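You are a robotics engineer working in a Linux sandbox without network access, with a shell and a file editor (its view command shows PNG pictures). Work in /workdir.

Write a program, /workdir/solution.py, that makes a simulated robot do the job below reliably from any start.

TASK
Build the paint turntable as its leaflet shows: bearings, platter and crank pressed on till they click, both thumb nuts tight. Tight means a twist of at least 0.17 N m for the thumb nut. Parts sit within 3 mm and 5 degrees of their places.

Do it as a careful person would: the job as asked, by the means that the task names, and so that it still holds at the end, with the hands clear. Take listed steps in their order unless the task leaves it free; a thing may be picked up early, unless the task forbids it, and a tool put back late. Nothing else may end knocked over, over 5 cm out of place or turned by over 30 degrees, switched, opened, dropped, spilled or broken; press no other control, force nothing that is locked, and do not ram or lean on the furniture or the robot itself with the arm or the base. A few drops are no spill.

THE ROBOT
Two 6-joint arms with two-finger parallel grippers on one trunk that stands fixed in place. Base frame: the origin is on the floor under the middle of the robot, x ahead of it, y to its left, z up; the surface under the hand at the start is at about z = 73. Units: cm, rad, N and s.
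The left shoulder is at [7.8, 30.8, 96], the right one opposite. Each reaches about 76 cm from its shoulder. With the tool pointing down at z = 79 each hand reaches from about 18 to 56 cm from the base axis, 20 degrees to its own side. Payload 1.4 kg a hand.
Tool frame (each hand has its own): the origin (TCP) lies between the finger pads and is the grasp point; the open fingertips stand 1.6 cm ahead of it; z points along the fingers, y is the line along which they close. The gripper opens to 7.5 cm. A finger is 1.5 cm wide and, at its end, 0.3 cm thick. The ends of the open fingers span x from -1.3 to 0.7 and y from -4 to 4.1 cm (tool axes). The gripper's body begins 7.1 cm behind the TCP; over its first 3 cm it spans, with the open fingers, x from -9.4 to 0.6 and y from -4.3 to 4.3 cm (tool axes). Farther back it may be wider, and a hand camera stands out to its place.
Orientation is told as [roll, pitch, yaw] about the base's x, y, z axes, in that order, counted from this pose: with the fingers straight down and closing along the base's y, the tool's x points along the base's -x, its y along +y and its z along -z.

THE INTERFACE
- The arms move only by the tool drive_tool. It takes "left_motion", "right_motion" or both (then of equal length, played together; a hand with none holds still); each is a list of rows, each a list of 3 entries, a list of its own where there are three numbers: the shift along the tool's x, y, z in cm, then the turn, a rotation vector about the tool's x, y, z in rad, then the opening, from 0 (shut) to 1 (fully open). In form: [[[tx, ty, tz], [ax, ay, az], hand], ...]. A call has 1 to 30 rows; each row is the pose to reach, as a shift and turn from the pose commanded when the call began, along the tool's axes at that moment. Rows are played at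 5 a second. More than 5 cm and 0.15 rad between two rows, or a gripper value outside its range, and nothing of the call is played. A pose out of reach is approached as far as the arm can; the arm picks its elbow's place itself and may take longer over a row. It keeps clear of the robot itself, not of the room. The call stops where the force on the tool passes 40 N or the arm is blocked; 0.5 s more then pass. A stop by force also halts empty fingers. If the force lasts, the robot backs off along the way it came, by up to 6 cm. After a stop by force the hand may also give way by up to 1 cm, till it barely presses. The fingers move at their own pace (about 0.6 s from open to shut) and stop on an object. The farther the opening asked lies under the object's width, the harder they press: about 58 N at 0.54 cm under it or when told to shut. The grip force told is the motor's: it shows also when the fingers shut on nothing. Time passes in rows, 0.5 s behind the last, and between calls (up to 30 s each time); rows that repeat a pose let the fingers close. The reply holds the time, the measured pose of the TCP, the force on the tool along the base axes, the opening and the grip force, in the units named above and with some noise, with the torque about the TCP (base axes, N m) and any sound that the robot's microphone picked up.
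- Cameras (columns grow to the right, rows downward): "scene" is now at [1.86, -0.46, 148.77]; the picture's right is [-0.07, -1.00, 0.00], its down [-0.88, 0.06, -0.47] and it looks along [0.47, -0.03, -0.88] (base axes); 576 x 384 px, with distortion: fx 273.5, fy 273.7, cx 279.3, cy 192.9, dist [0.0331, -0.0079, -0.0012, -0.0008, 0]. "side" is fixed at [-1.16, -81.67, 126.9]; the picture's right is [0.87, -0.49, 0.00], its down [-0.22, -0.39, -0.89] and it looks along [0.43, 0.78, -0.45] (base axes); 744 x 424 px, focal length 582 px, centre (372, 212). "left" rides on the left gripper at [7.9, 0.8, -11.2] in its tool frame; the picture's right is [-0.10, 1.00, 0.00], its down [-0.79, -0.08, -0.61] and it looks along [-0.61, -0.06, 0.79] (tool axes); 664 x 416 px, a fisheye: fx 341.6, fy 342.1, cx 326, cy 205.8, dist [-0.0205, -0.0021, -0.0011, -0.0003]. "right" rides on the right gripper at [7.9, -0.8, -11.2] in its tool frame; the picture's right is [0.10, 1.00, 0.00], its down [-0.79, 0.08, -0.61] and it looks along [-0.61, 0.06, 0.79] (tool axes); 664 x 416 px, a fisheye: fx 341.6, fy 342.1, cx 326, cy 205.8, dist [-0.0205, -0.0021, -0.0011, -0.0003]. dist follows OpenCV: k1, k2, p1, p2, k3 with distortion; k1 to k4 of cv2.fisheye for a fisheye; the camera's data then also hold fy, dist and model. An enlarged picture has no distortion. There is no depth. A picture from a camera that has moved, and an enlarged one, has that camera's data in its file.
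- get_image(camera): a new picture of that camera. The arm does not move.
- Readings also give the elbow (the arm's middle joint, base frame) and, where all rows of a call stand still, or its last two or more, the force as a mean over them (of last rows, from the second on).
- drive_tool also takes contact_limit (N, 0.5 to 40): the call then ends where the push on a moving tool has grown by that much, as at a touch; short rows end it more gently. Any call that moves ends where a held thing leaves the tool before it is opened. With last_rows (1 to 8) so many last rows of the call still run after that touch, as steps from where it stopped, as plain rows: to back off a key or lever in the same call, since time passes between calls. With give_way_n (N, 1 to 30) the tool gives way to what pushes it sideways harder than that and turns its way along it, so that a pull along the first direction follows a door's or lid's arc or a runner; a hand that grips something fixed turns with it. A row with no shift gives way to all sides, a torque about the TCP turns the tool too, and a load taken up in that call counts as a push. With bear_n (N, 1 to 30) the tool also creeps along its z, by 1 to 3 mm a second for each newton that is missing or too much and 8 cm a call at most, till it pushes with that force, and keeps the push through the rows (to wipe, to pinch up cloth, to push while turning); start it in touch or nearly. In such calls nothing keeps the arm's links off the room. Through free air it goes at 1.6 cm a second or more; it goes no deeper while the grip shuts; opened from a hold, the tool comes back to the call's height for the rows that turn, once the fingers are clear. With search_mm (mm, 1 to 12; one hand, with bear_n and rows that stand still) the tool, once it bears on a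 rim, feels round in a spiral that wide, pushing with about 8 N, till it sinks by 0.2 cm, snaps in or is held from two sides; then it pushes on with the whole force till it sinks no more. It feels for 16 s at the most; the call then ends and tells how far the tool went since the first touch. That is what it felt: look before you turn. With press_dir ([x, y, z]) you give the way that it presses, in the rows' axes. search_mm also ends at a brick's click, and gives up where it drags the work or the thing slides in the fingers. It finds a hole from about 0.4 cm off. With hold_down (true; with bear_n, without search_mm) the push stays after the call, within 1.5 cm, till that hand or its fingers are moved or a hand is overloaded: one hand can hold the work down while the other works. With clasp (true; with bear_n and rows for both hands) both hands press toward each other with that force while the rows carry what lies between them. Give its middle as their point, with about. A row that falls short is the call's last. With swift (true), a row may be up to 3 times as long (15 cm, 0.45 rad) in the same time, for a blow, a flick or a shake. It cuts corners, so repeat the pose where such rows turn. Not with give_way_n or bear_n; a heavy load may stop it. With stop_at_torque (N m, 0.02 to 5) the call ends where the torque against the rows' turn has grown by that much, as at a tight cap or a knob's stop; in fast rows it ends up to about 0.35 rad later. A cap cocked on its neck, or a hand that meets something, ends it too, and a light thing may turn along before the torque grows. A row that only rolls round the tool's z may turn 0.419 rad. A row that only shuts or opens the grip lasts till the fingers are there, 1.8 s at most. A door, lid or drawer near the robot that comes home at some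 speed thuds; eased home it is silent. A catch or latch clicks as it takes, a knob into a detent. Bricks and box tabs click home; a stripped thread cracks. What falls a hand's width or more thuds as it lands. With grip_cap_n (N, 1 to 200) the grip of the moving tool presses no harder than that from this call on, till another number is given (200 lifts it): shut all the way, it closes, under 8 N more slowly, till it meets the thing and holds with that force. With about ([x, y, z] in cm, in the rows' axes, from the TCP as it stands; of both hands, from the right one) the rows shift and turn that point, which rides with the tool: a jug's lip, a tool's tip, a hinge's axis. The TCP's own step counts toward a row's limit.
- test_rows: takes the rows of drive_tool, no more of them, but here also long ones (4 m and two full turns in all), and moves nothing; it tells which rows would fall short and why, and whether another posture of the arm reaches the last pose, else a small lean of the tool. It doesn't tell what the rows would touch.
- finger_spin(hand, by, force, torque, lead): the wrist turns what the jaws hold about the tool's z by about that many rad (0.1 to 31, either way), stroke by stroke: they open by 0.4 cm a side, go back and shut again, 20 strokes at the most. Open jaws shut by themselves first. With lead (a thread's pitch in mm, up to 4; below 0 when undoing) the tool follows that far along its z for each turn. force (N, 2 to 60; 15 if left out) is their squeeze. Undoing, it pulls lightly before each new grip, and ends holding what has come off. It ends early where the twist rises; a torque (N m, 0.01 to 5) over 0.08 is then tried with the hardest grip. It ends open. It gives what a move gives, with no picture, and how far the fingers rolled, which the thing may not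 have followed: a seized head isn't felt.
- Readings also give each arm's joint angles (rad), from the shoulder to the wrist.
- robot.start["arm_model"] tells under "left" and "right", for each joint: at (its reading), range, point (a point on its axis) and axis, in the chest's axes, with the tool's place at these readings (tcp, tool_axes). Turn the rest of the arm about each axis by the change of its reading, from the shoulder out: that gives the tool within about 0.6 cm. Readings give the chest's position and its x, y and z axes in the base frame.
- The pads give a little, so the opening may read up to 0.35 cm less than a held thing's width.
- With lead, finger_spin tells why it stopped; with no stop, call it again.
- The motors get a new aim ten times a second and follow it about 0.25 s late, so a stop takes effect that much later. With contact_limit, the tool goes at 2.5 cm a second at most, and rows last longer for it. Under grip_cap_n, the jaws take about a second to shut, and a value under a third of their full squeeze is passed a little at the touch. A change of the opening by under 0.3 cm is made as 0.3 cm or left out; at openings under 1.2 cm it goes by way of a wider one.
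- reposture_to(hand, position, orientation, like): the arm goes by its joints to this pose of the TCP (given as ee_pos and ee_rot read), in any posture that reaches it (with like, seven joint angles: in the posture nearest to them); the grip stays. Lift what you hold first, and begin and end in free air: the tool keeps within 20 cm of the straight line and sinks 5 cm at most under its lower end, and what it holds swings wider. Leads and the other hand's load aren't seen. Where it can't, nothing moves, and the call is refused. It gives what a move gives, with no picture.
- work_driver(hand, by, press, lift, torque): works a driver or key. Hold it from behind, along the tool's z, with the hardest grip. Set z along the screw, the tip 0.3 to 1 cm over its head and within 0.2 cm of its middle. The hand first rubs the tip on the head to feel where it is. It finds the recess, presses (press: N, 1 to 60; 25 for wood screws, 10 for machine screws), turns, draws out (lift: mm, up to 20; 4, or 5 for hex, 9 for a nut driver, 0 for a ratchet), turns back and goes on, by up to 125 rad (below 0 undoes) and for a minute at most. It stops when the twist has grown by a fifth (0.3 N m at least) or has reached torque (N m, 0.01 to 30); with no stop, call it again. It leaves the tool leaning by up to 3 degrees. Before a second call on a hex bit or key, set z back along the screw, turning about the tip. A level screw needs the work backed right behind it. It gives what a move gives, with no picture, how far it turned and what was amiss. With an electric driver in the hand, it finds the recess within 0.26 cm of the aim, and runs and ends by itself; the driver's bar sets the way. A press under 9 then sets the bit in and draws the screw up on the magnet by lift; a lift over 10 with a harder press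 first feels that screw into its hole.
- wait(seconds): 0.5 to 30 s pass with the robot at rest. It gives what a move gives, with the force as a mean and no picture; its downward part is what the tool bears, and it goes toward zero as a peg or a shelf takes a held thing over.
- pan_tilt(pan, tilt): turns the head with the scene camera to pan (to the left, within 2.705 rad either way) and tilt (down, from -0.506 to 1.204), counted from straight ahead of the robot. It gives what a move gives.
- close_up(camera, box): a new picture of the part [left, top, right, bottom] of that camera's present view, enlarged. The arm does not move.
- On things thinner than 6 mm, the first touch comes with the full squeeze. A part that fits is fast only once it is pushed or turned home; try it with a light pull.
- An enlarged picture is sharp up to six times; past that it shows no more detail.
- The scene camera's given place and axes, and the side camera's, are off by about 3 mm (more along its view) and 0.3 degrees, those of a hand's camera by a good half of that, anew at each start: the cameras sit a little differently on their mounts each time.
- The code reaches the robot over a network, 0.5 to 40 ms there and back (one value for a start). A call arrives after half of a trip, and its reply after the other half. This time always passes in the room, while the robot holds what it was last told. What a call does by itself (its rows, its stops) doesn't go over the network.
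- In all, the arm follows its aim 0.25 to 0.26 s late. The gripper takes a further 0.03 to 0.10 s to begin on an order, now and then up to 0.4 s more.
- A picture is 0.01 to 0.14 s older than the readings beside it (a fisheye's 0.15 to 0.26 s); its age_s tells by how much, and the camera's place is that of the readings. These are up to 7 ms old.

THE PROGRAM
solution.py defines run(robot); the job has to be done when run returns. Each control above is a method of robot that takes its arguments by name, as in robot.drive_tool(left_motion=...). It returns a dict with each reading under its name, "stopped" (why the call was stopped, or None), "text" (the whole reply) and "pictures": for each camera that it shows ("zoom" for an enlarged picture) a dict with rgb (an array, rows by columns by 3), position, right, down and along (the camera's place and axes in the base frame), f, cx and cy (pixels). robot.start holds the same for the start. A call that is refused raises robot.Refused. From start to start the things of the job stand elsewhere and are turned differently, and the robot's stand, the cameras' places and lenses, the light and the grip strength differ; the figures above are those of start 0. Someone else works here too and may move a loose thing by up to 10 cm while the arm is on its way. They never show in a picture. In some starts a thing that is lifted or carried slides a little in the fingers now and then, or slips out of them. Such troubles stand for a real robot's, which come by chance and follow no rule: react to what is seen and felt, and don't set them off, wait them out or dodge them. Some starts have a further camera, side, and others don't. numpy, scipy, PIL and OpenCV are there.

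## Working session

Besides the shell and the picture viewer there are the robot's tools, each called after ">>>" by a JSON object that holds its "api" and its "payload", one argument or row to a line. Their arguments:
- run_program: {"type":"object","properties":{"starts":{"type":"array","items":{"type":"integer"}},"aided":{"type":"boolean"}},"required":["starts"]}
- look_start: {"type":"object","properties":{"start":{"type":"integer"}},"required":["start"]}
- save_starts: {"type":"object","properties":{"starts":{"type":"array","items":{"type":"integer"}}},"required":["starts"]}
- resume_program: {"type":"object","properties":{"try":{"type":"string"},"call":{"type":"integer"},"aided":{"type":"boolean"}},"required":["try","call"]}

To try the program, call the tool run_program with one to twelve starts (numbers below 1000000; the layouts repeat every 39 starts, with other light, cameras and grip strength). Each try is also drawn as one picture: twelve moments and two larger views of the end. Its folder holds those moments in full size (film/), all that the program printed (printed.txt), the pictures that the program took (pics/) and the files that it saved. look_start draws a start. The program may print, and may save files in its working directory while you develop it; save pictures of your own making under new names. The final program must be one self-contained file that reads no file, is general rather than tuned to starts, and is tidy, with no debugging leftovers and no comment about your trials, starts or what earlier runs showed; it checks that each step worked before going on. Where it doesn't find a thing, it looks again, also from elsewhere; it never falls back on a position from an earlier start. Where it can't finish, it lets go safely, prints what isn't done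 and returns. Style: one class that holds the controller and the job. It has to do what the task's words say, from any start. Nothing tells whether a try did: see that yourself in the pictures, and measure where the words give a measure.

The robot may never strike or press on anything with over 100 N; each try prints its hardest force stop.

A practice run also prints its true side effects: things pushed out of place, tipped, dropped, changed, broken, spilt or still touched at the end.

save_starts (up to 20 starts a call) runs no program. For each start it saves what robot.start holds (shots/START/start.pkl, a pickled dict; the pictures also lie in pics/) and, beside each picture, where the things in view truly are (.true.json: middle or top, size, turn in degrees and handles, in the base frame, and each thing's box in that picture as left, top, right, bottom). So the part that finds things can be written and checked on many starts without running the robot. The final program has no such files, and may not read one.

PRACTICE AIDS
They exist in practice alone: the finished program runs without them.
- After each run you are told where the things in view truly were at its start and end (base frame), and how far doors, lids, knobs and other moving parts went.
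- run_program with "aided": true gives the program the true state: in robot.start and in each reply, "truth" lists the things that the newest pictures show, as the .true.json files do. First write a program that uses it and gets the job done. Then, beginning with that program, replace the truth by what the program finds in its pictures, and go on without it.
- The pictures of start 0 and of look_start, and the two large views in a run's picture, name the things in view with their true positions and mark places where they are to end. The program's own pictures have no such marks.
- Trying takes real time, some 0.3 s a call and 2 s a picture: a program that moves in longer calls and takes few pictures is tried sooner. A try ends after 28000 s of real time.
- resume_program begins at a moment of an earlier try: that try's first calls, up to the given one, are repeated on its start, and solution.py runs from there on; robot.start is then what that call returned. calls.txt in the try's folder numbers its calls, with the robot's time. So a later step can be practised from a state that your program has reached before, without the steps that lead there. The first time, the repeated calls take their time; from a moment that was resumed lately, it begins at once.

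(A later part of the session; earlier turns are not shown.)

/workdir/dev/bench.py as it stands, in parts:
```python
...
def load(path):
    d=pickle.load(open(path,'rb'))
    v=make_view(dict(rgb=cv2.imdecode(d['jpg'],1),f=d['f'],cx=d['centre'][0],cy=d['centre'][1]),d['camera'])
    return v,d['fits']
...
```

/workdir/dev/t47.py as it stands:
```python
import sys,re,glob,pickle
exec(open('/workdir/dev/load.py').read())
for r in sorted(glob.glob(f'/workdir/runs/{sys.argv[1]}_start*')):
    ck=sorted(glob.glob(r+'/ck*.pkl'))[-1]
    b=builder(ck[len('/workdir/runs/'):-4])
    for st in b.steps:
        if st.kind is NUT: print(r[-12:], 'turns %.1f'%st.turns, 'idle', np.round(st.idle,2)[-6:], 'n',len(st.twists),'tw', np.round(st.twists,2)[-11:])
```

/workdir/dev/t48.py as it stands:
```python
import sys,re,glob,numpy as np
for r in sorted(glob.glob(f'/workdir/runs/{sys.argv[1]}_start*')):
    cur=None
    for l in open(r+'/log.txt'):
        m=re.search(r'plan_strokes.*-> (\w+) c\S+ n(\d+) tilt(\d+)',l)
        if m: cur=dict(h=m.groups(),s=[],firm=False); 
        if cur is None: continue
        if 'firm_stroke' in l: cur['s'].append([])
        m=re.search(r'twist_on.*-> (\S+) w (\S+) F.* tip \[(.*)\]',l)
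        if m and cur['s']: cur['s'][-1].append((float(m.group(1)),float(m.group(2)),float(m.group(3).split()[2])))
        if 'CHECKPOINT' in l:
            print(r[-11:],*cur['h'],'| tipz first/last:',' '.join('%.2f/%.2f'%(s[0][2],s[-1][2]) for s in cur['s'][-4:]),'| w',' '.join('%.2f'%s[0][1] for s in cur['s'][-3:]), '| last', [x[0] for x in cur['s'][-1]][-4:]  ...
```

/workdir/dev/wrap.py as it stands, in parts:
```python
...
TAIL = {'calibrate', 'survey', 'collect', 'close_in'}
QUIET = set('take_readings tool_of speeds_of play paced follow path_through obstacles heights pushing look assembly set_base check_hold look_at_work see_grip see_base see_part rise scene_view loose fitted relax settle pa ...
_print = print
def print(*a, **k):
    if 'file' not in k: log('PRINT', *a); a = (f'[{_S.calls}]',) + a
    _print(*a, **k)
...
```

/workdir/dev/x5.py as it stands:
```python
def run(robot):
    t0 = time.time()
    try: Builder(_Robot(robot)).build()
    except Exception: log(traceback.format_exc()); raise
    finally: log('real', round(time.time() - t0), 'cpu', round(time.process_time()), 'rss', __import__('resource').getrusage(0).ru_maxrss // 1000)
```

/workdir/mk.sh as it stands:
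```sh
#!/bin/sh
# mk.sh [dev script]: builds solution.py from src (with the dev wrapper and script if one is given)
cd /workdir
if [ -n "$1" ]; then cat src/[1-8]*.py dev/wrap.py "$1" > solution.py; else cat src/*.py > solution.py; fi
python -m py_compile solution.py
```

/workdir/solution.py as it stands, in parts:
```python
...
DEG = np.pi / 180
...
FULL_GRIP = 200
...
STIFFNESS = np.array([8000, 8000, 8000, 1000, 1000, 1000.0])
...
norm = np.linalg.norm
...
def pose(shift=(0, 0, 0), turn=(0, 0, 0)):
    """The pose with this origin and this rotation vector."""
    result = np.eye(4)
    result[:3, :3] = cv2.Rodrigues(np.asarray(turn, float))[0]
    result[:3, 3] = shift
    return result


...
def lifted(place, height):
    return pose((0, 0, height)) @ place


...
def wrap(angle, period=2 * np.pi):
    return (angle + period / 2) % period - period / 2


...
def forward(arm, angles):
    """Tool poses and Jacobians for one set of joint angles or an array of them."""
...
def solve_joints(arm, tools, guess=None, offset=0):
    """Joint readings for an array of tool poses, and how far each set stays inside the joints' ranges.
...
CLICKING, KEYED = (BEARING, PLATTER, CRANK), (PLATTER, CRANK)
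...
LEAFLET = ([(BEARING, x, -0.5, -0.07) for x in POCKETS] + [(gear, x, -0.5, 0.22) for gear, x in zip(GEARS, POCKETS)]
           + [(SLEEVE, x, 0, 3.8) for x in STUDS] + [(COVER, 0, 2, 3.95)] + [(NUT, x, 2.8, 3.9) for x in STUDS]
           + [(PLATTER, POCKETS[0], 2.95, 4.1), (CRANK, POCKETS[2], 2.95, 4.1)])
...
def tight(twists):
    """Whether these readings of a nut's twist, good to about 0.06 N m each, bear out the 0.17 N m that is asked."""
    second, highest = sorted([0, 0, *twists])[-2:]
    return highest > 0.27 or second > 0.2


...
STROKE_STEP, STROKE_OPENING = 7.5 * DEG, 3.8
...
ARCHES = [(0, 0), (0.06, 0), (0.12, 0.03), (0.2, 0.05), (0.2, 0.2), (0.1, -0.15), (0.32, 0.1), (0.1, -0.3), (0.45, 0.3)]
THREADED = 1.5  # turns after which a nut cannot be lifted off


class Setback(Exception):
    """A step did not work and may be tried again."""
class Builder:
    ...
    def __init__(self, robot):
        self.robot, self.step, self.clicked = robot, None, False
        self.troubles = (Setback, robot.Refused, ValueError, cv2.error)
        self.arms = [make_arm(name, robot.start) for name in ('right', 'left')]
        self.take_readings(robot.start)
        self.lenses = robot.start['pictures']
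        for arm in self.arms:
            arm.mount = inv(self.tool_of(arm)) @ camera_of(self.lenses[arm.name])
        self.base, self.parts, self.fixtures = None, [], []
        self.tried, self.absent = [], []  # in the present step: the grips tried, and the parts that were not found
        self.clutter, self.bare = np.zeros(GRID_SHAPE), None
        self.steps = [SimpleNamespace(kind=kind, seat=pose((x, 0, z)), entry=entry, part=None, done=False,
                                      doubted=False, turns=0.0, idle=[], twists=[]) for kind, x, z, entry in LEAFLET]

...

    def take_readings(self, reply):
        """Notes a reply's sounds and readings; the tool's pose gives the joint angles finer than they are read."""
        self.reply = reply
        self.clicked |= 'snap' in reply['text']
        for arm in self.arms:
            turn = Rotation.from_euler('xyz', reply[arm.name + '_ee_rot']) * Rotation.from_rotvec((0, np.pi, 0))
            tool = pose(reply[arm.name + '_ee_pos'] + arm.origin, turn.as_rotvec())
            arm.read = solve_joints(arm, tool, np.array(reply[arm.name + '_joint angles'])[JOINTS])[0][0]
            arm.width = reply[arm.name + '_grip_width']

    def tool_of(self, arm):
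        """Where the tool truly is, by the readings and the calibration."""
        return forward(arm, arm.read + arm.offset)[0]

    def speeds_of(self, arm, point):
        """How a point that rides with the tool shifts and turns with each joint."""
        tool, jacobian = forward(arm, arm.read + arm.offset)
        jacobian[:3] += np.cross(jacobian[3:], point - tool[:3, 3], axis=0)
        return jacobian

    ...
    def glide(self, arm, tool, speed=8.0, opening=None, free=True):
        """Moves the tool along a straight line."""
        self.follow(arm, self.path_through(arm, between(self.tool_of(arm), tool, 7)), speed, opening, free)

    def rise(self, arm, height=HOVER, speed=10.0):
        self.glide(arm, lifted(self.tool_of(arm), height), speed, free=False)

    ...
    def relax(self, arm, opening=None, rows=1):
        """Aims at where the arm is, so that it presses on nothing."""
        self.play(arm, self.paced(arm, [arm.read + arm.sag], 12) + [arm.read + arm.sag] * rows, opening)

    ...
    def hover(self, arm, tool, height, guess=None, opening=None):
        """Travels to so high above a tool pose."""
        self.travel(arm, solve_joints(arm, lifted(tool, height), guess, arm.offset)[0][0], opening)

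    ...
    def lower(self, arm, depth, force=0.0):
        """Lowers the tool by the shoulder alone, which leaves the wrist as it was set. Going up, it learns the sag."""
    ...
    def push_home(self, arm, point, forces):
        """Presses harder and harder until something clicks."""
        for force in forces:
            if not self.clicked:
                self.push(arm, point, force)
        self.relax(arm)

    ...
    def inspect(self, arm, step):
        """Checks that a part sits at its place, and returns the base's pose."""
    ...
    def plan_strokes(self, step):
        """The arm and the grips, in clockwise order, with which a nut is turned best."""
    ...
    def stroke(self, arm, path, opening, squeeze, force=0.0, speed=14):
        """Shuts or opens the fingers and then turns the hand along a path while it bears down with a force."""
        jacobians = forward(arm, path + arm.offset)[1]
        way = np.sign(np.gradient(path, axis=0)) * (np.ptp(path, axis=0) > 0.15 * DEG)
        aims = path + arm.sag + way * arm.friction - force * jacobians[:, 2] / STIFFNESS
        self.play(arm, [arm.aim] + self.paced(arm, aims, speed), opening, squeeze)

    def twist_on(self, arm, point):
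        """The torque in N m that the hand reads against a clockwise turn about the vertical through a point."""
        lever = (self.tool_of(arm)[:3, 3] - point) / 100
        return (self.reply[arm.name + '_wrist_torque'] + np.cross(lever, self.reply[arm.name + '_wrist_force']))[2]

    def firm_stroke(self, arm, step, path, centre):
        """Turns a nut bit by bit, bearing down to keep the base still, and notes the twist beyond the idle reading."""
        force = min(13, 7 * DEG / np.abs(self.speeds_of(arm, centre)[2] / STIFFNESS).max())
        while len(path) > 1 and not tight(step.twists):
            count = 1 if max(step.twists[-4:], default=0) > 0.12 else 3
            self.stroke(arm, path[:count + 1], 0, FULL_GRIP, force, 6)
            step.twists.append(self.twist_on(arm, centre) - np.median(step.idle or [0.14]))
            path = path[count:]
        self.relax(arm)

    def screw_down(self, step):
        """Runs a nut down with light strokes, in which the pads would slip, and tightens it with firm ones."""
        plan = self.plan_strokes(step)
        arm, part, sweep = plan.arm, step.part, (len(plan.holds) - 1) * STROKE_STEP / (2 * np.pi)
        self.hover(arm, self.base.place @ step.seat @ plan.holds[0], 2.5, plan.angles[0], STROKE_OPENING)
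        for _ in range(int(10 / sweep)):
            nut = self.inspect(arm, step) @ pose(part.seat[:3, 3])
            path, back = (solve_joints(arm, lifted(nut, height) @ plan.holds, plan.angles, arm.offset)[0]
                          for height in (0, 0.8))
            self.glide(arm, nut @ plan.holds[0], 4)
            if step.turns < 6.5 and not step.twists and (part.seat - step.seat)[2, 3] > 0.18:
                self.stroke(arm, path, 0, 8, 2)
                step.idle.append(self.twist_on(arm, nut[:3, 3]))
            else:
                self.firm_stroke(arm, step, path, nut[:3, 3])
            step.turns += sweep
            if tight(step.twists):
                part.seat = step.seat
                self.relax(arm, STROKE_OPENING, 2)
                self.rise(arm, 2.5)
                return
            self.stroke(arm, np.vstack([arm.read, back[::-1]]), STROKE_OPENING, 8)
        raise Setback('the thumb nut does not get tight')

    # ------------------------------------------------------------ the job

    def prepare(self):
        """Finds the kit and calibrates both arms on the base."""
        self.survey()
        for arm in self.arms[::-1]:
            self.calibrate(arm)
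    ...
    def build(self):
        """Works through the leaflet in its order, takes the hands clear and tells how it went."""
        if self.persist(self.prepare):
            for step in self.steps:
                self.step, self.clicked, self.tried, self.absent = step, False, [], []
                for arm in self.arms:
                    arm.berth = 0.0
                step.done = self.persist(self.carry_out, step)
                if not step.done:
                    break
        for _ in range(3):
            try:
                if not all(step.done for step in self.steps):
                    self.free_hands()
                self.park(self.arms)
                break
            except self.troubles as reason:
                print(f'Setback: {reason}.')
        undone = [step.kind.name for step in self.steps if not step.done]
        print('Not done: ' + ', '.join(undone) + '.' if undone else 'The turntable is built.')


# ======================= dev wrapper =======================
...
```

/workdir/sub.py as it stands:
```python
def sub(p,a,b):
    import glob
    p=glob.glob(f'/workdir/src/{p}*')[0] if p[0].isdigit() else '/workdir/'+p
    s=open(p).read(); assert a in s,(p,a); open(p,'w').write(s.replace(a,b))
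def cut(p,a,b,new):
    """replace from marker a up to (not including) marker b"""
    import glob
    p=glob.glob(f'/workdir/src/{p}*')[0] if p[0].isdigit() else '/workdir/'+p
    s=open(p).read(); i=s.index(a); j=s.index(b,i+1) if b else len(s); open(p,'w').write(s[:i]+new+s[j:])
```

```bash
cd /workdir && cat > _e.py <<'E'
from sub import *
cut('75','''    def firm_stroke''',None,'''    def firm_stroke(self, arm, step, path, centre):
        """Turns a nut bit by bit, bearing down to keep the base still, and notes the twist beyond the idle reading."""
        too_high = (self.tool_of(arm) - forward(arm, path[0] + arm.offset)[0])[2, 3]
        if abs(too_high) > 0.28:
            self.lower(arm, too_high)
        force = min(13, 7 * DEG / np.abs(self.speeds_of(arm, centre)[2] / STIFFNESS).max())
        while len(path) > 1 and not tight(step.twists):
            count = 1 if step.proofs or max(step.twists[-4:], default=0) > 0.12 else 3
            self.stroke(arm, path[:count + 1], 0, FULL_GRIP, force, 6)
            step.twists.append(self.twist_on(arm, centre) - np.median(step.idle or [0.14]))
            path = path[count:]
        self.relax(arm)
        if tight(step.twists):
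            step.proofs, step.twists = step.proofs + 1, []

    def screw_down(self, step):
        """Runs a nut down with light strokes, in which the pads would slip, and tightens it with firm ones."""
        plan = self.plan_strokes(step)
        arm, part, sweep = plan.arm, step.part, (len(plan.holds) - 1) * STROKE_STEP / (2 * np.pi)
        self.hover(arm, self.base.place @ step.seat @ plan.holds[0], 2.5, plan.angles[0], STROKE_OPENING)
        for _ in range(int(10 / sweep)):
            nut = self.inspect(arm, step) @ pose(part.seat[:3, 3])
            path, back = (solve_joints(arm, lifted(nut, height) @ plan.holds, plan.angles, arm.offset)[0]
                          for height in (0, 0.8))
            self.glide(arm, nut @ plan.holds[0], 4)
            if step.twists or step.proofs or step.turns >= 6.5 or (part.seat - step.seat)[2, 3] <= 0.18:
                self.firm_stroke(arm, step, path, nut[:3, 3])
            else:
                self.stroke(arm, path, 0, 8, 2)
                step.idle.append(self.twist_on(arm, nut[:3, 3]))
            step.turns += sweep
            if step.proofs == PROOFS:
                part.seat = step.seat
                self.relax(arm, STROKE_OPENING, 2)
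                self.rise(arm, 2.5)
                return
            reached = norm(path - arm.read, axis=1).argmin()
            self.stroke(arm, np.vstack([arm.read, back[reached::-1]]), STROKE_OPENING, 8)
        raise Setback('the thumb nut does not get tight')
''')
sub('80','not tight(step.twists)','step.proofs < PROOFS')
sub('50','''THREADED = 1.5  # turns after which a nut cannot be lifted off
''','''THREADED = 1.5  # turns after which a nut cannot be lifted off
PROOFS = 2  # in so many separate grips a nut has to show its twist
''')
sub('50','''doubted=False, turns=0.0, idle=[], twists=[]) for kind, x, z, entry in LEAFLET]''','''doubted=False, turns=0.0, idle=[], twists=[], proofs=0)
                      for kind, x, z, entry in LEAFLET]''')
sub('50','''        self.robot, self.step, self.clicked = robot, None, False
''','''        self.robot, self.step = robot, None
        self.clicked, self.owed = False, 0  # whether the present step has had its click, and how many are still due
''')
sub('50','''        self.reply = reply
        self.clicked |= 'snap' in reply['text']
''','''        self.reply = reply
        self.listen(reply)
''')
sub('50','''    def take_readings(self, reply):
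''','''    def listen(self, reply):
        """Counts the clicks; a push fit that pops out has to click once more."""
        self.clicked |= 'snap' in reply['text']
        self.owed += reply['text'].count('pop') - reply['text'].count('snap')

    def take_readings(self, reply):
''')
sub('55','''        self.clicked |= 'snap' in reply['text']
''','''        self.listen(reply)
''')
sub('70','''        """Presses harder and harder until something clicks."""
        for force in forces:
            if not self.clicked:
''','''        """Presses harder and harder until all clicks that are due have come."""
        for force in forces:
            if self.owed > 0 or not self.clicked:
''')
sub('80','''                self.step, self.clicked, self.tried, self.absent = step, False, [], []
''','''                self.step, self.clicked, self.tried, self.absent = step, False, [], []
                self.owed += step.kind in CLICKING
''')
sub('80','''        undone = [step.kind.name for step in self.steps if not step.done]
''','''        undone = [step.kind.name for step in self.steps if not step.done]
        if self.owed > 0 and not undone:
            undone.append('a push fit that popped out has not clicked again')
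''')
sub('dev/wrap.py',"QUIET = set('take_readings","QUIET = set('listen take_readings")
E
python _e.py && ./mk.sh && awk 'length>120 {print FILENAME":"NR":"length": "$0}' solution.py; ./mk.sh dev/x5.py; python - <<'E'
import pickle
st=pickle.load(open('/workdir/shots/0/start.pkl','rb')); print(repr(st.get('text'))[:1500])
E
grep -h -i "pop" runs/0*/log.txt | grep -v "heard: pop" | head; grep -h "heard" runs/0[34]*/log.txt | grep -v "drive_tool None heard" | cut -c1-200 | head
```

```text
'clock: 0.0\nleft_ee_pos: [28.89, 42.19, 97.94]\nleft_ee_rot: [0.005, 0.011, 0.009]\nleft_wrist_force: [-0.8, 0.4, 0.2]\nleft_wrist_torque: [-0.01, 0.03, -0.03]\nleft_grip_width: 7.5\nleft_grip_force: 0.0\nleft_joint angles: [-0.417, 0.108, 0.0, 1.716, 1.325, 1.58, -0.408]\nleft_elbow: [10.4, 31.99, 122.2]\nright_ee_pos: [30.98, -24.37, 99.58]\nright_ee_rot: [0.009, -0.002, 0.002]\nright_wrist_force: [-1.0, -0.6, 0.2]\nright_wrist_torque: [0.02, -0.03, 0.0]\nright_grip_width: 7.5\nright_grip_force: 0.0\nright_joint angles: [0.183, 0.101, 0.0, 1.656, 1.381, 1.562, 0.182]\nright_elbow: [10.6, -29.1, 122.3]\nchest position: [-0.01, 0.0, 96.01]\nchest axes: [[1.0, 0.0, 0.0], [0.0, 1.0, 0.0], [0.0, 0.0, 1.0]]\nhead pan, tilt: [-0.072, 1.075]'
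[  93  123.8]       > drive_tool stopped in row 8 (right hand): the arm was blocked (hand on something outside); the commanded pose is now the measured one heard: snap / stops so far: 1 / stopped in r
[  83  114.0]     > drive_tool stopped in row 6 (right hand): the arm was blocked (hand on something outside); the commanded pose is now the measured one heard: snap / stops so far: 1 / stopped in row
```

```bash
cd /workdir && cp -r src dev/src_043
```

```text
(no output)
```

>>> {"api": "run_program", "payload": {
  "starts": [40,44,46,49,51,74,52,54,56,57,58,59]
}}

```text
start 40: the program ran to its end; ended at 1909 s after 1285 calls; force stops 0; side effects: none; picture: runs/043_start40/film.png
truly, at the start (base frame, cm): turntable base middle [57.8, -7.4, 75.8], turned -98.0 degrees; blue gear middle [67.0, -9.0, 76.0], turned -90.0 degrees; yellow gear middle [63.1, 11.8, 74.7], turned 141.0 degrees; green gear middle [48.1, -23.2, 75.3], turned 145.0 degrees; spacer sleeve middle [70.4, 10.1, 74.0], turned -75.0 degrees; spacer sleeve middle [40.0, 5.0, 74.0], turned -110.0 degrees; clear cover middle [42.0, -9.3, 74.6], turned -90.0 degrees; ball bearing middle [39.2, 14.1, 73.4], turned 11.0 degrees; ball bearing middle [35.9, -7.6, 73.4], turned -3.0 degrees; ball bearing middle [48.2, 0.1, 73.4], turned 171.0 degrees; thumb nut middle [39.4, -32.7, 73.7], turned -126.0 degrees; thumb nut middle [45.1, -29.0, 73.7], turned 30.0 degrees; white platter middle [47.9, 10.9, 74.0], turned 174.0 degrees; red crank middle [48.1, -12.1, 73.9], turned 65.0 degrees; blue pipe middle [46.5, -38.5, 78.1], turned 90.0 degrees; white pipe middle [51.5, -38.5, 78.1], turned 90.0 degrees
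truly, at the end (base frame, cm): turntable base middle [57.3, -7.1, 75.8], turned -100.0 degrees; blue gear middle [58.1, -2.9, 76.5], turned -113.0 degrees; yellow gear middle [57.3, -7.4, 75.8], turned 141.0 degrees; green gear middle [56.6, -10.8, 76.5], turned 135.0 degrees; spacer sleeve middle [55.7, -16.3, 75.6], turned -159.0 degrees; spacer sleeve middle [59.0, 2.3, 75.6], turned -75.0 degrees; clear cover middle [57.3, -7.1, 77.0], turned -100.0 degrees; ball bearing middle [56.7, -10.9, 74.5], turned -31.0 degrees; ball bearing middle [57.3, -7.5, 74.5], turned -2.0 degrees; ball bearing middle [58.1, -2.9, 74.5], turned 91.0 degrees; thumb nut middle [55.7, -16.4, 78.1], turned -36.0 degrees; thumb nut middle [59.0, 2.2, 78.1], turned 98.0 degrees; white platter middle [58.1, -2.9, 78.7], turned 65.0 degrees; red crank middle [55.7, -9.8, 79.1], turned 135.0 degrees; blue valve middle [43.2, -55.6, 76.2], turned -145.0 degrees; orange valve middle [43.0, -62.8, 76.2], turned -110.0 degrees
[810] Setback: the left arm stopped: stopped in row 7 (left hand): the arm was blocked; the commanded pose is now the measured one.
[866] Setback: the left arm stopped: stopped in row 7 (left hand): the arm was blocked; the commanded pose is now the measured one.
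[1285] The turntable is built.

start 44: the program ran to its end; ended at 1510 s after 1015 calls; force stops 0; side effects: none; picture: runs/043_start44/film.png
truly, at the start (base frame, cm): turntable base middle [47.1, -19.6, 75.8], turned 101.0 degrees; blue gear middle [62.0, -14.0, 76.0], turned -90.0 degrees; yellow gear middle [46.8, 3.2, 74.7], turned 74.0 degrees; green gear middle [64.7, -38.2, 75.3], turned -122.0 degrees; spacer sleeve middle [37.0, -0.5, 74.0], turned 147.0 degrees; spacer sleeve middle [52.6, 12.5, 74.0], turned -168.0 degrees; clear cover middle [37.0, -14.3, 74.6], turned -90.0 degrees; ball bearing middle [29.4, 5.0, 73.4], turned 124.0 degrees; ball bearing middle [58.1, -1.0, 73.4], turned -87.0 degrees; ball bearing middle [41.0, 5.5, 73.4], turned 174.0 degrees; thumb nut middle [34.5, -36.9, 73.7], turned 75.0 degrees; thumb nut middle [48.0, -2.8, 73.7], turned -77.0 degrees; white platter middle [65.6, -5.9, 74.1], turned -64.0 degrees; red crank middle [55.4, -35.7, 73.9], turned -167.0 degrees; blue pipe middle [41.5, -43.5, 78.1], turned 90.0 degrees; white pipe middle [46.5, -43.5, 78.1], turned 90.0 degrees
truly, at the end (base frame, cm): turntable base middle [47.5, -19.5, 75.8], turned 100.0 degrees; blue gear middle [48.2, -23.7, 76.5], turned -102.0 degrees; yellow gear middle [47.4, -19.1, 75.8], turned -152.0 degrees; green gear middle [46.8, -15.7, 76.5], turned -92.0 degrees; spacer sleeve middle [49.1, -28.8, 75.6], turned 60.0 degrees; spacer sleeve middle [45.8, -10.2, 75.6], turned -174.0 degrees; clear cover middle [47.5, -19.5, 77.0], turned 100.0 degrees; ball bearing middle [48.2, -23.7, 74.5], turned 26.0 degrees; ball bearing middle [46.8, -15.7, 74.5], turned -87.0 degrees; ball bearing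 middle [47.4, -19.1, 74.5], turned 37.0 degrees; thumb nut middle [45.8, -10.2, 78.1], turned 179.0 degrees; thumb nut middle [49.1, -28.8, 78.1], turned 151.0 degrees; white platter middle [48.2, -23.7, 78.7], turned -104.0 degrees; red crank middle [46.9, -14.3, 79.1], turned 88.0 degrees; blue valve middle [38.2, -60.6, 76.2], turned -145.0 degrees; stop cap middle [39.5, -54.0, 74.5], turned 90.0 degrees
[497] Setback: the thumb nut is not where it was.
[835] Setback: the platter is not where it was.
[851] Setback: the platter is not where it was.
[1015] The turntable is built.

start 46: the program ran to its end; ended at 1382 s after 936 calls; force stops 0; side effects: none; picture: runs/043_start46/film.png
truly, at the start (base frame, cm): turntable base middle [38.5, -12.3, 75.8], turned -91.0 degrees; blue gear middle [47.1, -21.3, 75.3], turned 150.0 degrees; yellow gear middle [35.6, 9.8, 74.7], turned 8.0 degrees; green gear middle [30.5, -29.2, 75.3], turned -7.0 degrees; spacer sleeve middle [38.5, 2.4, 74.0], turned -60.0 degrees; spacer sleeve middle [27.1, 2.3, 74.0], turned 114.0 degrees; clear cover middle [27.0, -14.3, 74.6], turned -90.0 degrees; ball bearing middle [27.1, 7.8, 73.4], turned -138.0 degrees; ball bearing middle [31.4, -3.6, 73.4], turned 24.0 degrees; ball bearing middle [33.7, 3.6, 73.4], turned 40.0 degrees; thumb nut middle [21.5, -10.3, 73.7], turned 71.0 degrees; thumb nut middle [47.1, -31.0, 73.7], turned -54.0 degrees; white platter middle [48.8, 6.8, 74.0], turned 88.0 degrees; red crank middle [53.3, -30.8, 73.9], turned -67.0 degrees; blue pipe middle [31.5, -43.5, 78.1], turned 90.0 degrees; white pipe middle [36.5, -43.5, 78.1], turned 90.0 degrees
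truly, at the end (base frame, cm): turntable base middle [37.9, -12.3, 75.8], turned -92.0 degrees; blue gear middle [38.0, -8.0, 76.5], turned 155.0 degrees; yellow gear middle [37.9, -12.7, 75.8], turned 50.0 degrees; green gear middle [37.7, -16.1, 76.5], turned -3.0 degrees; spacer sleeve middle [37.5, -21.8, 75.6], turned -47.0 degrees; spacer sleeve middle [38.2, -2.9, 75.6], turned 80.0 degrees; clear cover middle [37.8, -12.3, 77.0], turned -92.0 degrees; ball bearing middle [37.7, -16.1, 74.5], turned 172.0 degrees; ball bearing middle [37.9, -12.7, 74.5], turned 24.0 degrees; ball bearing middle [38.1, -8.1, 74.5], turned -53.0 degrees; thumb nut middle [37.5, -21.7, 78.1], turned -17.0 degrees; thumb nut middle [38.2, -2.9, 78.1], turned -138.0 degrees; white platter middle [38.0, -8.0, 78.7], turned 40.0 degrees; red crank middle [39.0, -16.3, 79.1], turned -9.0 degrees; blue valve middle [28.2, -60.6, 76.2], turned -145.0 degrees; stop cap middle [29.5, -54.0, 74.5], turned 90.0 degrees
[377] Setback: the sleeve is not where it was.
[936] The turntable is built.

start 49: the program ran to its end; ended at 989 s after 768 calls; force stops 0; side effects: tt small on the floor; picture: runs/043_start49/film.png
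truly, at the start (base frame, cm): turntable base middle [46.6, -27.0, 75.8], turned 104.0 degrees; blue gear middle [66.5, -29.0, 75.4], turned 3.0 degrees; yellow gear middle [58.3, -31.1, 74.7], turned -81.0 degrees; green gear middle [32.7, -35.2, 75.3], turned 119.0 degrees; spacer sleeve middle [44.1, -4.2, 74.0], turned -3.0 degrees; spacer sleeve middle [54.8, -4.8, 74.0], turned 156.0 degrees; clear cover middle [37.0, -19.3, 74.6], turned -90.0 degrees; ball bearing middle [38.4, -0.2, 73.4], turned -67.0 degrees; ball bearing middle [54.1, -10.4, 73.4], turned 24.0 degrees; ball bearing middle [33.7, -4.3, 73.4], turned -167.0 degrees; thumb nut middle [46.2, -8.4, 73.7], turned -151.0 degrees; thumb nut middle [36.4, -42.1, 73.7], turned 71.0 degrees; white platter middle [53.0, 4.1, 74.0], turned 95.0 degrees; red crank middle [66.4, -43.9, 73.9], turned 144.0 degrees; blue pipe middle [41.5, -48.5, 78.1], turned 90.0 degrees; white pipe middle [46.5, -48.5, 78.1], turned 90.0 degrees
truly, at the end (base frame, cm): turntable base middle [46.6, -27.0, 75.8], turned 104.0 degrees; blue gear middle [47.7, -31.1, 76.5], turned 18.0 degrees; yellow gear middle [46.5, -26.6, 75.8], turned -172.0 degrees; green gear middle [21.2, -39.8, 1.3], turned -30.0 degrees; spacer sleeve middle [44.1, -4.2, 74.0], turned -3.0 degrees; spacer sleeve middle [54.8, -4.8, 74.0], turned 156.0 degrees; clear cover middle [37.0, -19.3, 74.6], turned -90.0 degrees; ball bearing middle [46.6, -26.6, 74.5], turned -113.0 degrees; ball bearing middle [45.7, -23.3, 74.5], turned 0.0 degrees; ball bearing middle [47.6, -31.2, 74.5], turned 116.0 degrees; thumb nut middle [46.2, -8.4, 73.7], turned -151.0 degrees; thumb nut middle [36.4, -42.1, 73.7], turned 71.0 degrees; white platter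 middle [42.2, 2.9, 74.0], turned -125.0 degrees; red crank middle [66.4, -43.9, 73.9], turned 144.0 degrees; blue valve middle [38.2, -65.6, 76.2], turned -145.0 degrees; stop cap middle [39.5, -59.0, 74.5], turned 90.0 degrees
[301] Setback: the green gear is not where it was.
[379] Setback: the green gear is not where it was.
[400] Setback: the green gear is not where it was.
[455] Setback: no green gear is in sight.
[505] Setback: no green gear is in sight.
[557] Setback: no green gear is in sight.
[611] Setback: no green gear is in sight.
[665] Setback: no green gear is in sight.
[717] Setback: no green gear is in sight.
[768] Setback: no green gear is in sight.
[768] Not done: green gear, sleeve, sleeve, cover, thumb nut, thumb nut, platter, crank.

start 51: the program ran to its end; ended at 1523 s after 1003 calls; force stops 1, the hardest at 40 N; side effects: none; picture: runs/043_start51/film.png
truly, at the start (base frame, cm): turntable base middle [36.6, -10.3, 75.8], turned -84.0 degrees; blue gear middle [52.0, -9.0, 76.0], turned -90.0 degrees; yellow gear middle [47.4, -27.5, 74.7], turned -9.0 degrees; green gear middle [37.5, -27.9, 75.3], turned 158.0 degrees; spacer sleeve middle [51.9, 18.3, 74.0], turned 34.0 degrees; spacer sleeve middle [59.4, 4.9, 74.0], turned -28.0 degrees; clear cover middle [26.9, -8.5, 74.6], turned -89.0 degrees; ball bearing middle [33.9, 11.6, 73.4], turned 151.0 degrees; ball bearing middle [21.7, 7.3, 73.4], turned -113.0 degrees; ball bearing middle [21.2, -2.5, 73.4], turned -124.0 degrees; thumb nut middle [28.0, 10.8, 73.7], turned 15.0 degrees; thumb nut middle [43.5, -17.4, 73.7], turned 87.0 degrees; white platter middle [46.8, 10.8, 74.0], turned 134.0 degrees; red crank middle [46.1, 2.3, 73.9],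 turned -174.0 degrees; blue pipe middle [31.5, -38.5, 78.1], turned 90.0 degrees; white pipe middle [36.5, -38.5, 78.1], turned 90.0 degrees
truly, at the end (base frame, cm): turntable base middle [36.4, -10.3, 75.8], turned -84.0 degrees; blue gear middle [36.0, -6.1, 76.5], turned -5.0 degrees; yellow gear middle [36.5, -10.7, 75.8], turned 40.0 degrees; green gear middle [36.8, -14.1, 76.5], turned -171.0 degrees; spacer sleeve middle [35.5, -0.9, 75.6], turned -13.0 degrees; spacer sleeve middle [37.4, -19.7, 75.6], turned -59.0 degrees; clear cover middle [36.4, -10.3, 77.0], turned -84.0 degrees; ball bearing middle [36.0, -6.1, 74.5], turned 133.0 degrees; ball bearing middle [36.5, -10.7, 74.5], turned 7.0 degrees; ball bearing middle [36.8, -14.1, 74.5], turned -166.0 degrees; thumb nut middle [37.3, -19.7, 78.1], turned -97.0 degrees; thumb nut middle [35.5, -0.9, 78.1], turned 38.0 degrees; white platter middle [36.0, -6.1, 78.7], turned 120.0 degrees; red crank middle [38.1, -13.9, 79.1], turned 10.0 degrees; blue valve middle [28.2, -55.6, 76.2], turned -145.0 degrees; orange valve middle [28.0, -62.8, 76.2], turned -110.0 degrees
[45] Setback: the bearing is not where it was.
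[935] Setback: the right arm stopped: stopped in row 5 (right hand): the force on the tool passed its limit at 40 N (the readings are from after the stop); the commanded pose is now the measured one.
[1003] The turntable is built.

start 74: the program ran to its end; ended at 1426 s after 920 calls; force stops 0; side effects: none; picture: runs/043_start74/film.png
truly, at the start (base frame, cm): turntable base middle [49.2, -17.8, 75.8], turned 115.0 degrees; blue gear middle [62.0, -14.0, 76.0], turned -90.0 degrees; yellow gear middle [46.9, 5.1, 74.7], turned -171.0 degrees; green gear middle [62.6, -34.8, 75.3], turned 179.0 degrees; spacer sleeve middle [39.5, 0.7, 74.0], turned 0.0 degrees; spacer sleeve middle [59.0, 9.8, 74.0], turned -62.0 degrees; clear cover middle [37.0, -14.3, 74.6], turned -90.0 degrees; ball bearing middle [32.4, -4.4, 73.4], turned 172.0 degrees; ball bearing middle [44.0, -2.3, 73.4], turned -22.0 degrees; ball bearing middle [63.3, 3.0, 73.4], turned 7.0 degrees; thumb nut middle [66.2, -26.7, 73.7], turned 72.0 degrees; thumb nut middle [53.8, -1.8, 73.7], turned 98.0 degrees; white platter middle [34.4, 9.1, 74.0], turned -18.0 degrees; red crank middle [56.3, -35.4, 73.9], turned -47.0 degrees; blue pipe middle [41.5, -43.5, 78.1], turned 90.0 degrees; white pipe middle [46.5, -43.5, 78.1], turned 90.0 degrees
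truly, at the end (base frame, cm): turntable base middle [48.9, -17.8, 75.8], turned 115.0 degrees; blue gear middle [50.7, -21.6, 76.5], turned -85.0 degrees; yellow gear middle [48.7, -17.4, 75.8], turned 169.0 degrees; green gear middle [47.3, -14.3, 76.5], turned -154.0 degrees; spacer sleeve middle [53.0, -26.3, 75.6], turned -76.0 degrees; spacer sleeve middle [44.9, -9.2, 75.6], turned -52.0 degrees; clear cover middle [48.9, -17.8, 77.0], turned 115.0 degrees; ball bearing middle [48.7, -17.4, 74.5], turned 71.0 degrees; ball bearing middle [50.7, -21.6, 74.5], turned -70.0 degrees; ball bearing middle [47.2, -14.3, 74.5], turned 16.0 degrees; thumb nut middle [44.9, -9.2, 78.1], turned 67.0 degrees; thumb nut middle [52.9, -26.3, 78.1], turned 87.0 degrees; white platter middle [50.7, -21.6, 78.7], turned -82.0 degrees; red crank middle [48.4, -15.1, 79.1], turned -34.0 degrees; blue valve middle [38.2, -60.6, 76.2], turned -145.0 degrees; stop cap middle [39.5, -54.0, 74.5], turned 90.0 degrees
[920] The turntable is built.

start 52: the program ran to its end; ended at 1415 s after 943 calls; force stops 0; side effects: none; picture: runs/043_start52/film.png
truly, at the start (base frame, cm): turntable base middle [34.3, -4.9, 75.8], turned -87.0 degrees; blue gear middle [38.9, 18.5, 75.3], turned -164.0 degrees; yellow gear middle [44.0, 0.5, 74.7], turned 175.0 degrees; green gear middle [35.0, 10.8, 75.3], turned -124.0 degrees; spacer sleeve middle [41.9, -17.1, 74.0], turned -71.0 degrees; spacer sleeve middle [44.4, -21.4, 74.0], turned 53.0 degrees; clear cover middle [27.0, -9.3, 74.6], turned -90.0 degrees; ball bearing middle [55.9, 9.0, 73.4], turned -161.0 degrees; ball bearing middle [23.9, 8.9, 73.4], turned -151.0 degrees; ball bearing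 middle [46.1, 11.3, 73.4], turned -173.0 degrees; thumb nut middle [42.8, -30.1, 73.7], turned -22.0 degrees; thumb nut middle [34.1, -23.4, 73.7], turned -62.0 degrees; white platter middle [53.5, 15.9, 74.0], turned 167.0 degrees; red crank middle [47.2, -8.7, 73.9], turned -114.0 degrees; blue pipe middle [31.5, -38.5, 78.1], turned 90.0 degrees; white pipe middle [36.5, -38.5, 78.1], turned 90.0 degrees
truly, at the end (base frame, cm): turntable base middle [34.0, -4.9, 75.8], turned -88.0 degrees; blue gear middle [33.9, -0.6, 76.5], turned 139.0 degrees; yellow gear middle [34.0, -5.2, 75.8], turned 147.0 degrees; green gear middle [34.1, -8.6, 76.5], turned 177.0 degrees; spacer sleeve middle [34.3, -14.3, 75.6], turned -58.0 degrees; spacer sleeve middle [33.7, 4.5, 75.6], turned 76.0 degrees; clear cover middle [34.0, -4.8, 77.0], turned -88.0 degrees; ball bearing middle [34.1, -8.7, 74.5], turned 161.0 degrees; ball bearing middle [33.9, -0.6, 74.5], turned 121.0 degrees; ball bearing middle [34.0, -5.2, 74.5], turned -148.0 degrees; thumb nut middle [33.7, 4.6, 78.1], turned -94.0 degrees; thumb nut middle [34.3, -14.3, 78.1], turned -98.0 degrees; white platter middle [33.9, -0.6, 78.7], turned 140.0 degrees; red crank middle [33.5, -7.3, 79.1], turned 114.0 degrees; blue valve middle [28.2, -55.6, 76.2], turned -145.0 degrees; orange valve middle [28.0, -62.8, 76.2], turned -110.0 degrees
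[787] Setback: the platter is not where it was.
[943] The turntable is built.

start 54: the program ran to its end; ended at 1446 s after 981 calls; force stops 0; side effects: none; picture: runs/043_start54/film.png
truly, at the start (base frame, cm): turntable base middle [35.6, -5.2, 75.8], turned -84.0 degrees; blue gear middle [47.4, 2.3, 75.3], turned 46.0 degrees; yellow gear middle [44.1, 13.0, 74.7], turned 17.0 degrees; green gear middle [27.5, -24.0, 75.3], turned -36.0 degrees; spacer sleeve middle [46.2, -4.0, 74.0], turned 154.0 degrees; spacer sleeve middle [27.7, 14.4, 74.0], turned 161.0 degrees; clear cover middle [27.0, -4.3, 74.6], turned -90.0 degrees; ball bearing middle [36.9, 17.6, 73.4], turned -2.0 degrees; ball bearing middle [55.8, 21.6, 73.4], turned -166.0 degrees; ball bearing middle [28.4, 9.8, 73.4], turned -85.0 degrees; thumb nut middle [47.4, -21.1, 73.7], turned -156.0 degrees; thumb nut middle [33.3, -20.0, 73.7], turned -72.0 degrees; white platter middle [54.3, 14.4, 74.0], turned -15.0 degrees; red crank middle [51.2, -27.7, 73.9], turned 152.0 degrees; white pipe middle [36.5, -33.5, 78.1], turned 90.0 degrees; blue pipe middle [31.5, -33.5, 78.1], turned 90.0 degrees
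truly, at the end (base frame, cm): turntable base middle [34.6, -5.4, 75.8], turned -86.0 degrees; blue gear middle [34.3, -1.1, 76.5], turned 52.0 degrees; yellow gear middle [34.7, -5.7, 75.8], turned -2.0 degrees; green gear middle [34.9, -9.2, 76.5], turned -92.0 degrees; spacer sleeve middle [35.4, -14.8, 75.6], turned -125.0 degrees; spacer sleeve middle [33.9, 4.0, 75.6], turned -156.0 degrees; clear cover middle [34.6, -5.4, 77.0], turned -86.0 degrees; ball bearing middle [34.7, -5.8, 74.5], turned 25.0 degrees; ball bearing middle [34.9, -9.2, 74.5], turned 143.0 degrees; ball bearing middle [34.3, -1.1, 74.5], turned -179.0 degrees; thumb nut middle [33.9, 4.1, 78.1], turned -115.0 degrees; thumb nut middle [35.4, -14.8, 78.1], turned -140.0 degrees; white platter middle [34.3, -1.1, 78.7], turned -7.0 degrees; red crank middle [35.0, -7.9, 79.1], turned 87.0 degrees; orange valve middle [28.0, -57.8, 76.2], turned -110.0 degrees; blue valve middle [28.2, -50.6, 76.2], turned -145.0 degrees
[367] Setback: the sleeve is not where it was.
[981] The turntable is built.

start 56: the program ran to its end; ended at 1539 s after 1037 calls; force stops 0; side effects: none; picture: runs/043_start56/film.png
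truly, at the start (base frame, cm): turntable base middle [39.7, -17.8, 75.8], turned 86.0 degrees; blue gear middle [52.0, -14.0, 76.0], turned -90.0 degrees; yellow gear middle [54.8, 3.8, 74.7], turned -89.0 degrees; green gear middle [56.9, -38.4, 75.3], turned 112.0 degrees; spacer sleeve middle [31.3, -4.7, 74.0], turned -77.0 degrees; spacer sleeve middle [46.2, 5.8, 74.0], turned 149.0 degrees; clear cover middle [27.0, -14.3, 74.6], turned -90.0 degrees; ball bearing middle [25.1, 0.7, 73.4], turned -84.0 degrees; ball bearing middle [22.2, 8.3, 73.4], turned -87.0 degrees; ball bearing middle [50.2, 10.7, 73.4], turned -71.0 degrees; thumb nut middle [29.3, -32.1, 73.7], turned 135.0 degrees; thumb nut middle [34.9, -32.7, 73.7], turned -57.0 degrees; white platter middle [39.4, 4.3, 74.0], turned 131.0 degrees; red crank middle [47.3, -33.2, 73.9], turned -150.0 degrees; blue pipe middle [31.5, -43.5, 78.1], turned 90.0 degrees; white pipe middle [36.5, -43.5, 78.1], turned 90.0 degrees
truly, at the end (base frame, cm): turntable base middle [40.0, -17.8, 75.8], turned 85.0 degrees; blue gear middle [39.7, -22.0, 76.5], turned -149.0 degrees; yellow gear middle [40.0, -17.4, 75.8], turned -157.0 degrees; green gear middle [40.3, -14.0, 76.5], turned -148.0 degrees; spacer sleeve middle [39.2, -27.2, 75.6], turned -118.0 degrees; spacer sleeve middle [40.8, -8.3, 75.6], turned -83.0 degrees; clear cover middle [40.0, -17.7, 77.0], turned 85.0 degrees; ball bearing middle [39.7, -22.1, 74.5], turned -178.0 degrees; ball bearing middle [40.3, -14.0, 74.5], turned -135.0 degrees; ball bearing middle [40.0, -17.4, 74.5], turned -116.0 degrees; thumb nut middle [39.2, -27.2, 78.1], turned -157.0 degrees; thumb nut middle [40.8, -8.4, 78.1], turned -57.0 degrees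; white platter middle [39.7, -22.0, 78.7], turned 95.0 degrees; red crank middle [39.1, -13.4, 79.1], turned 154.0 degrees; blue valve middle [28.2, -60.6, 76.2], turned -145.0 degrees; stop cap middle [29.5, -54.0, 74.5], turned 90.0 degrees
[141] Setback: the bearing is not where it was.
[1037] The turntable is built.

start 57: the program ran to its end; ended at 1424 s after 953 calls; force stops 0; side effects: none; picture: runs/043_start57/film.png
truly, at the start (base frame, cm): turntable base middle [41.4, -13.5, 75.8], turned 91.0 degrees; blue gear middle [61.2, -36.9, 75.3], turned 94.0 degrees; yellow gear middle [60.0, 0.8, 74.7], turned -23.0 degrees; green gear middle [46.8, -30.8, 75.3], turned 12.0 degrees; spacer sleeve middle [25.4, -16.0, 74.0], turned 137.0 degrees; spacer sleeve middle [26.9, -21.8, 74.0], turned -157.0 degrees; clear cover middle [32.0, -14.3, 74.6], turned -90.0 degrees; ball bearing middle [50.5, 3.3, 73.4], turned -155.0 degrees; ball bearing middle [54.6, 9.7, 73.4], turned -139.0 degrees; ball bearing middle [31.1, 1.4, 73.4], turned -152.0 degrees; thumb nut middle [49.4, -7.0, 73.7], turned 37.0 degrees; thumb nut middle [50.8, -15.4, 73.7], turned 19.0 degrees; white platter middle [39.6, 3.3, 74.0], turned -24.0 degrees; red crank middle [52.0, -29.3, 73.9], turned 95.0 degrees; blue pipe middle [36.5, -43.5, 78.1], turned 90.0 degrees; white pipe middle [41.5, -43.5, 78.1], turned 90.0 degrees
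truly, at the end (base frame, cm): turntable base middle [41.3, -13.5, 75.8], turned 93.0 degrees; blue gear middle [41.6, -17.8, 76.5], turned 130.0 degrees; yellow gear middle [41.3, -13.1, 75.8], turned 20.0 degrees; green gear middle [41.2, -9.7, 76.5], turned -1.0 degrees; spacer sleeve middle [41.8, -22.9, 75.6], turned 61.0 degrees; spacer sleeve middle [40.9, -4.1, 75.6], turned -172.0 degrees; clear cover middle [41.4, -13.5, 77.0], turned 93.0 degrees; ball bearing middle [41.3, -13.1, 74.5], turned -179.0 degrees; ball bearing middle [41.2, -9.7, 74.5], turned -126.0 degrees; ball bearing middle [41.5, -17.8, 74.5], turned 111.0 degrees; thumb nut middle [40.9, -4.1, 78.1], turned -83.0 degrees; thumb nut middle [41.8, -23.0, 78.1], turned -91.0 degrees; white platter middle [41.6, -17.8, 78.7], turned -112.0 degrees; red crank middle [41.7, -10.9, 79.1], turned -69.0 degrees; blue valve middle [33.2, -60.6, 76.2], turned -145.0 degrees; stop cap middle [34.5, -54.0, 74.5], turned 90.0 degrees
[953] The turntable is built.

start 58: the program ran to its end; ended at 1402 s after 910 calls; force stops 0; side effects: none; picture: runs/043_start58/film.png
truly, at the start (base frame, cm): turntable base middle [39.3, -10.4, 75.8], turned -94.0 degrees; blue gear middle [41.6, -29.0, 75.3], turned 159.0 degrees; yellow gear middle [47.8, -19.1, 74.7], turned -122.0 degrees; green gear middle [55.4, -22.7, 75.3], turned 74.0 degrees; spacer sleeve middle [22.2, 1.6, 74.0], turned 145.0 degrees; spacer sleeve middle [41.2, 9.4, 74.0], turned -75.0 degrees; clear cover middle [27.0, -9.3, 74.6], turned -90.0 degrees; ball bearing middle [34.9, 6.8, 73.4], turned -141.0 degrees; ball bearing middle [28.9, 15.9, 73.4], turned -118.0 degrees; ball bearing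 middle [31.7, -3.1, 73.4], turned -12.0 degrees; thumb nut middle [49.5, -25.4, 73.7], turned -18.0 degrees; thumb nut middle [43.2, 5.0, 73.7], turned 74.0 degrees; white platter middle [50.2, 9.5, 74.0], turned 175.0 degrees; red crank middle [56.2, -31.2, 73.9], turned 102.0 degrees; white pipe middle [36.5, -38.5, 78.1], turned 90.0 degrees; red pipe middle [41.5, -38.5, 78.1], turned 90.0 degrees
truly, at the end (base frame, cm): turntable base middle [38.8, -10.4, 75.8], turned -94.0 degrees; blue gear middle [39.1, -6.2, 76.5], turned 155.0 degrees; yellow gear middle [38.8, -10.8, 75.8], turned -121.0 degrees; green gear middle [38.5, -14.3, 76.5], turned 86.0 degrees; spacer sleeve middle [38.0, -19.9, 75.6], turned 64.0 degrees; spacer sleeve middle [39.5, -1.0, 75.6], turned -8.0 degrees; clear cover middle [38.8, -10.5, 77.0], turned -94.0 degrees; ball bearing middle [39.1, -6.2, 74.5], turned 114.0 degrees; ball bearing middle [38.5, -14.3, 74.5], turned -94.0 degrees; ball bearing middle [38.8, -10.8, 74.5], turned -37.0 degrees; thumb nut middle [39.5, -1.0, 78.1], turned -116.0 degrees; thumb nut middle [38.1, -19.9, 78.1], turned -94.0 degrees; white platter middle [39.1, -6.2, 78.7], turned -25.0 degrees; red crank middle [39.6, -15.0, 79.1], turned -35.0 degrees; blue valve middle [28.2, -55.6, 76.2], turned -145.0 degrees; orange valve middle [28.0, -62.8, 76.2], turned -110.0 degrees
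[910] The turntable is built.

start 59: the program ran to its end; ended at 1509 s after 1003 calls; force stops 0; side effects: none; picture: runs/043_start59/film.png
truly, at the start (base frame, cm): turntable base middle [38.5, -19.2, 75.8], turned -90.0 degrees; blue gear middle [50.4, -40.1, 75.3], turned -6.0 degrees; yellow gear middle [59.0, 0.7, 74.7], turned -49.0 degrees; green gear middle [31.8, -27.8, 75.3], turned 94.0 degrees; spacer sleeve middle [24.5, -1.7, 74.0], turned -40.0 degrees; spacer sleeve middle [22.5, -20.3, 74.0], turned 179.0 degrees; clear cover middle [27.0, -19.2, 74.6], turned -90.0 degrees; ball bearing middle [45.2, -8.2, 73.4], turned 73.0 degrees; ball bearing middle [36.3, 3.3, 73.4], turned 66.0 degrees; ball bearing middle [52.4, -1.6, 73.4], turned 100.0 degrees; thumb nut middle [31.5, -9.9, 73.7], turned 107.0 degrees; thumb nut middle [41.8, -34.5, 73.7], turned 177.0 degrees; white platter middle [45.0, -0.2, 74.0], turned -56.0 degrees; red crank middle [27.9, -42.0, 73.9], turned -120.0 degrees; blue pipe middle [31.5, -48.5, 78.1], turned 90.0 degrees; white pipe middle [36.5, -48.5, 78.1], turned 90.0 degrees
truly, at the end (base frame, cm): turntable base middle [38.0, -19.2, 75.8], turned -92.0 degrees; blue gear middle [38.1, -15.0, 76.5], turned -29.0 degrees; yellow gear middle [38.0, -19.6, 75.8], turned -75.0 degrees; green gear middle [37.8, -23.1, 76.5], turned 79.0 degrees; spacer sleeve middle [38.3, -9.8, 75.6], turned -91.0 degrees; spacer sleeve middle [37.8, -28.7, 75.6], turned 90.0 degrees; clear cover middle [37.9, -19.2, 77.0], turned -92.0 degrees; ball bearing middle [38.1, -15.0, 74.5], turned 13.0 degrees; ball bearing middle [38.0, -19.6, 74.5], turned 47.0 degrees; ball bearing middle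 [37.9, -23.1, 74.5], turned 89.0 degrees; thumb nut middle [37.7, -28.7, 78.1], turned 23.0 degrees; thumb nut middle [38.3, -9.8, 78.1], turned -93.0 degrees; white platter middle [38.1, -15.0, 78.7], turned -96.0 degrees; red crank middle [36.5, -23.5, 79.1], turned -162.0 degrees; blue valve middle [28.2, -65.6, 76.2], turned -145.0 degrees; stop cap middle [29.5, -59.0, 74.5], turned 90.0 degrees
[415] Setback: the right arm stopped: stopped in row 6 (right hand): the held thing left the tool; the commanded pose is now the measured one.
[474] Setback: the right arm stopped: stopped in row 6 (right hand): the held thing left the tool; the commanded pose is now the measured one.
[1003] The turntable is built.
```

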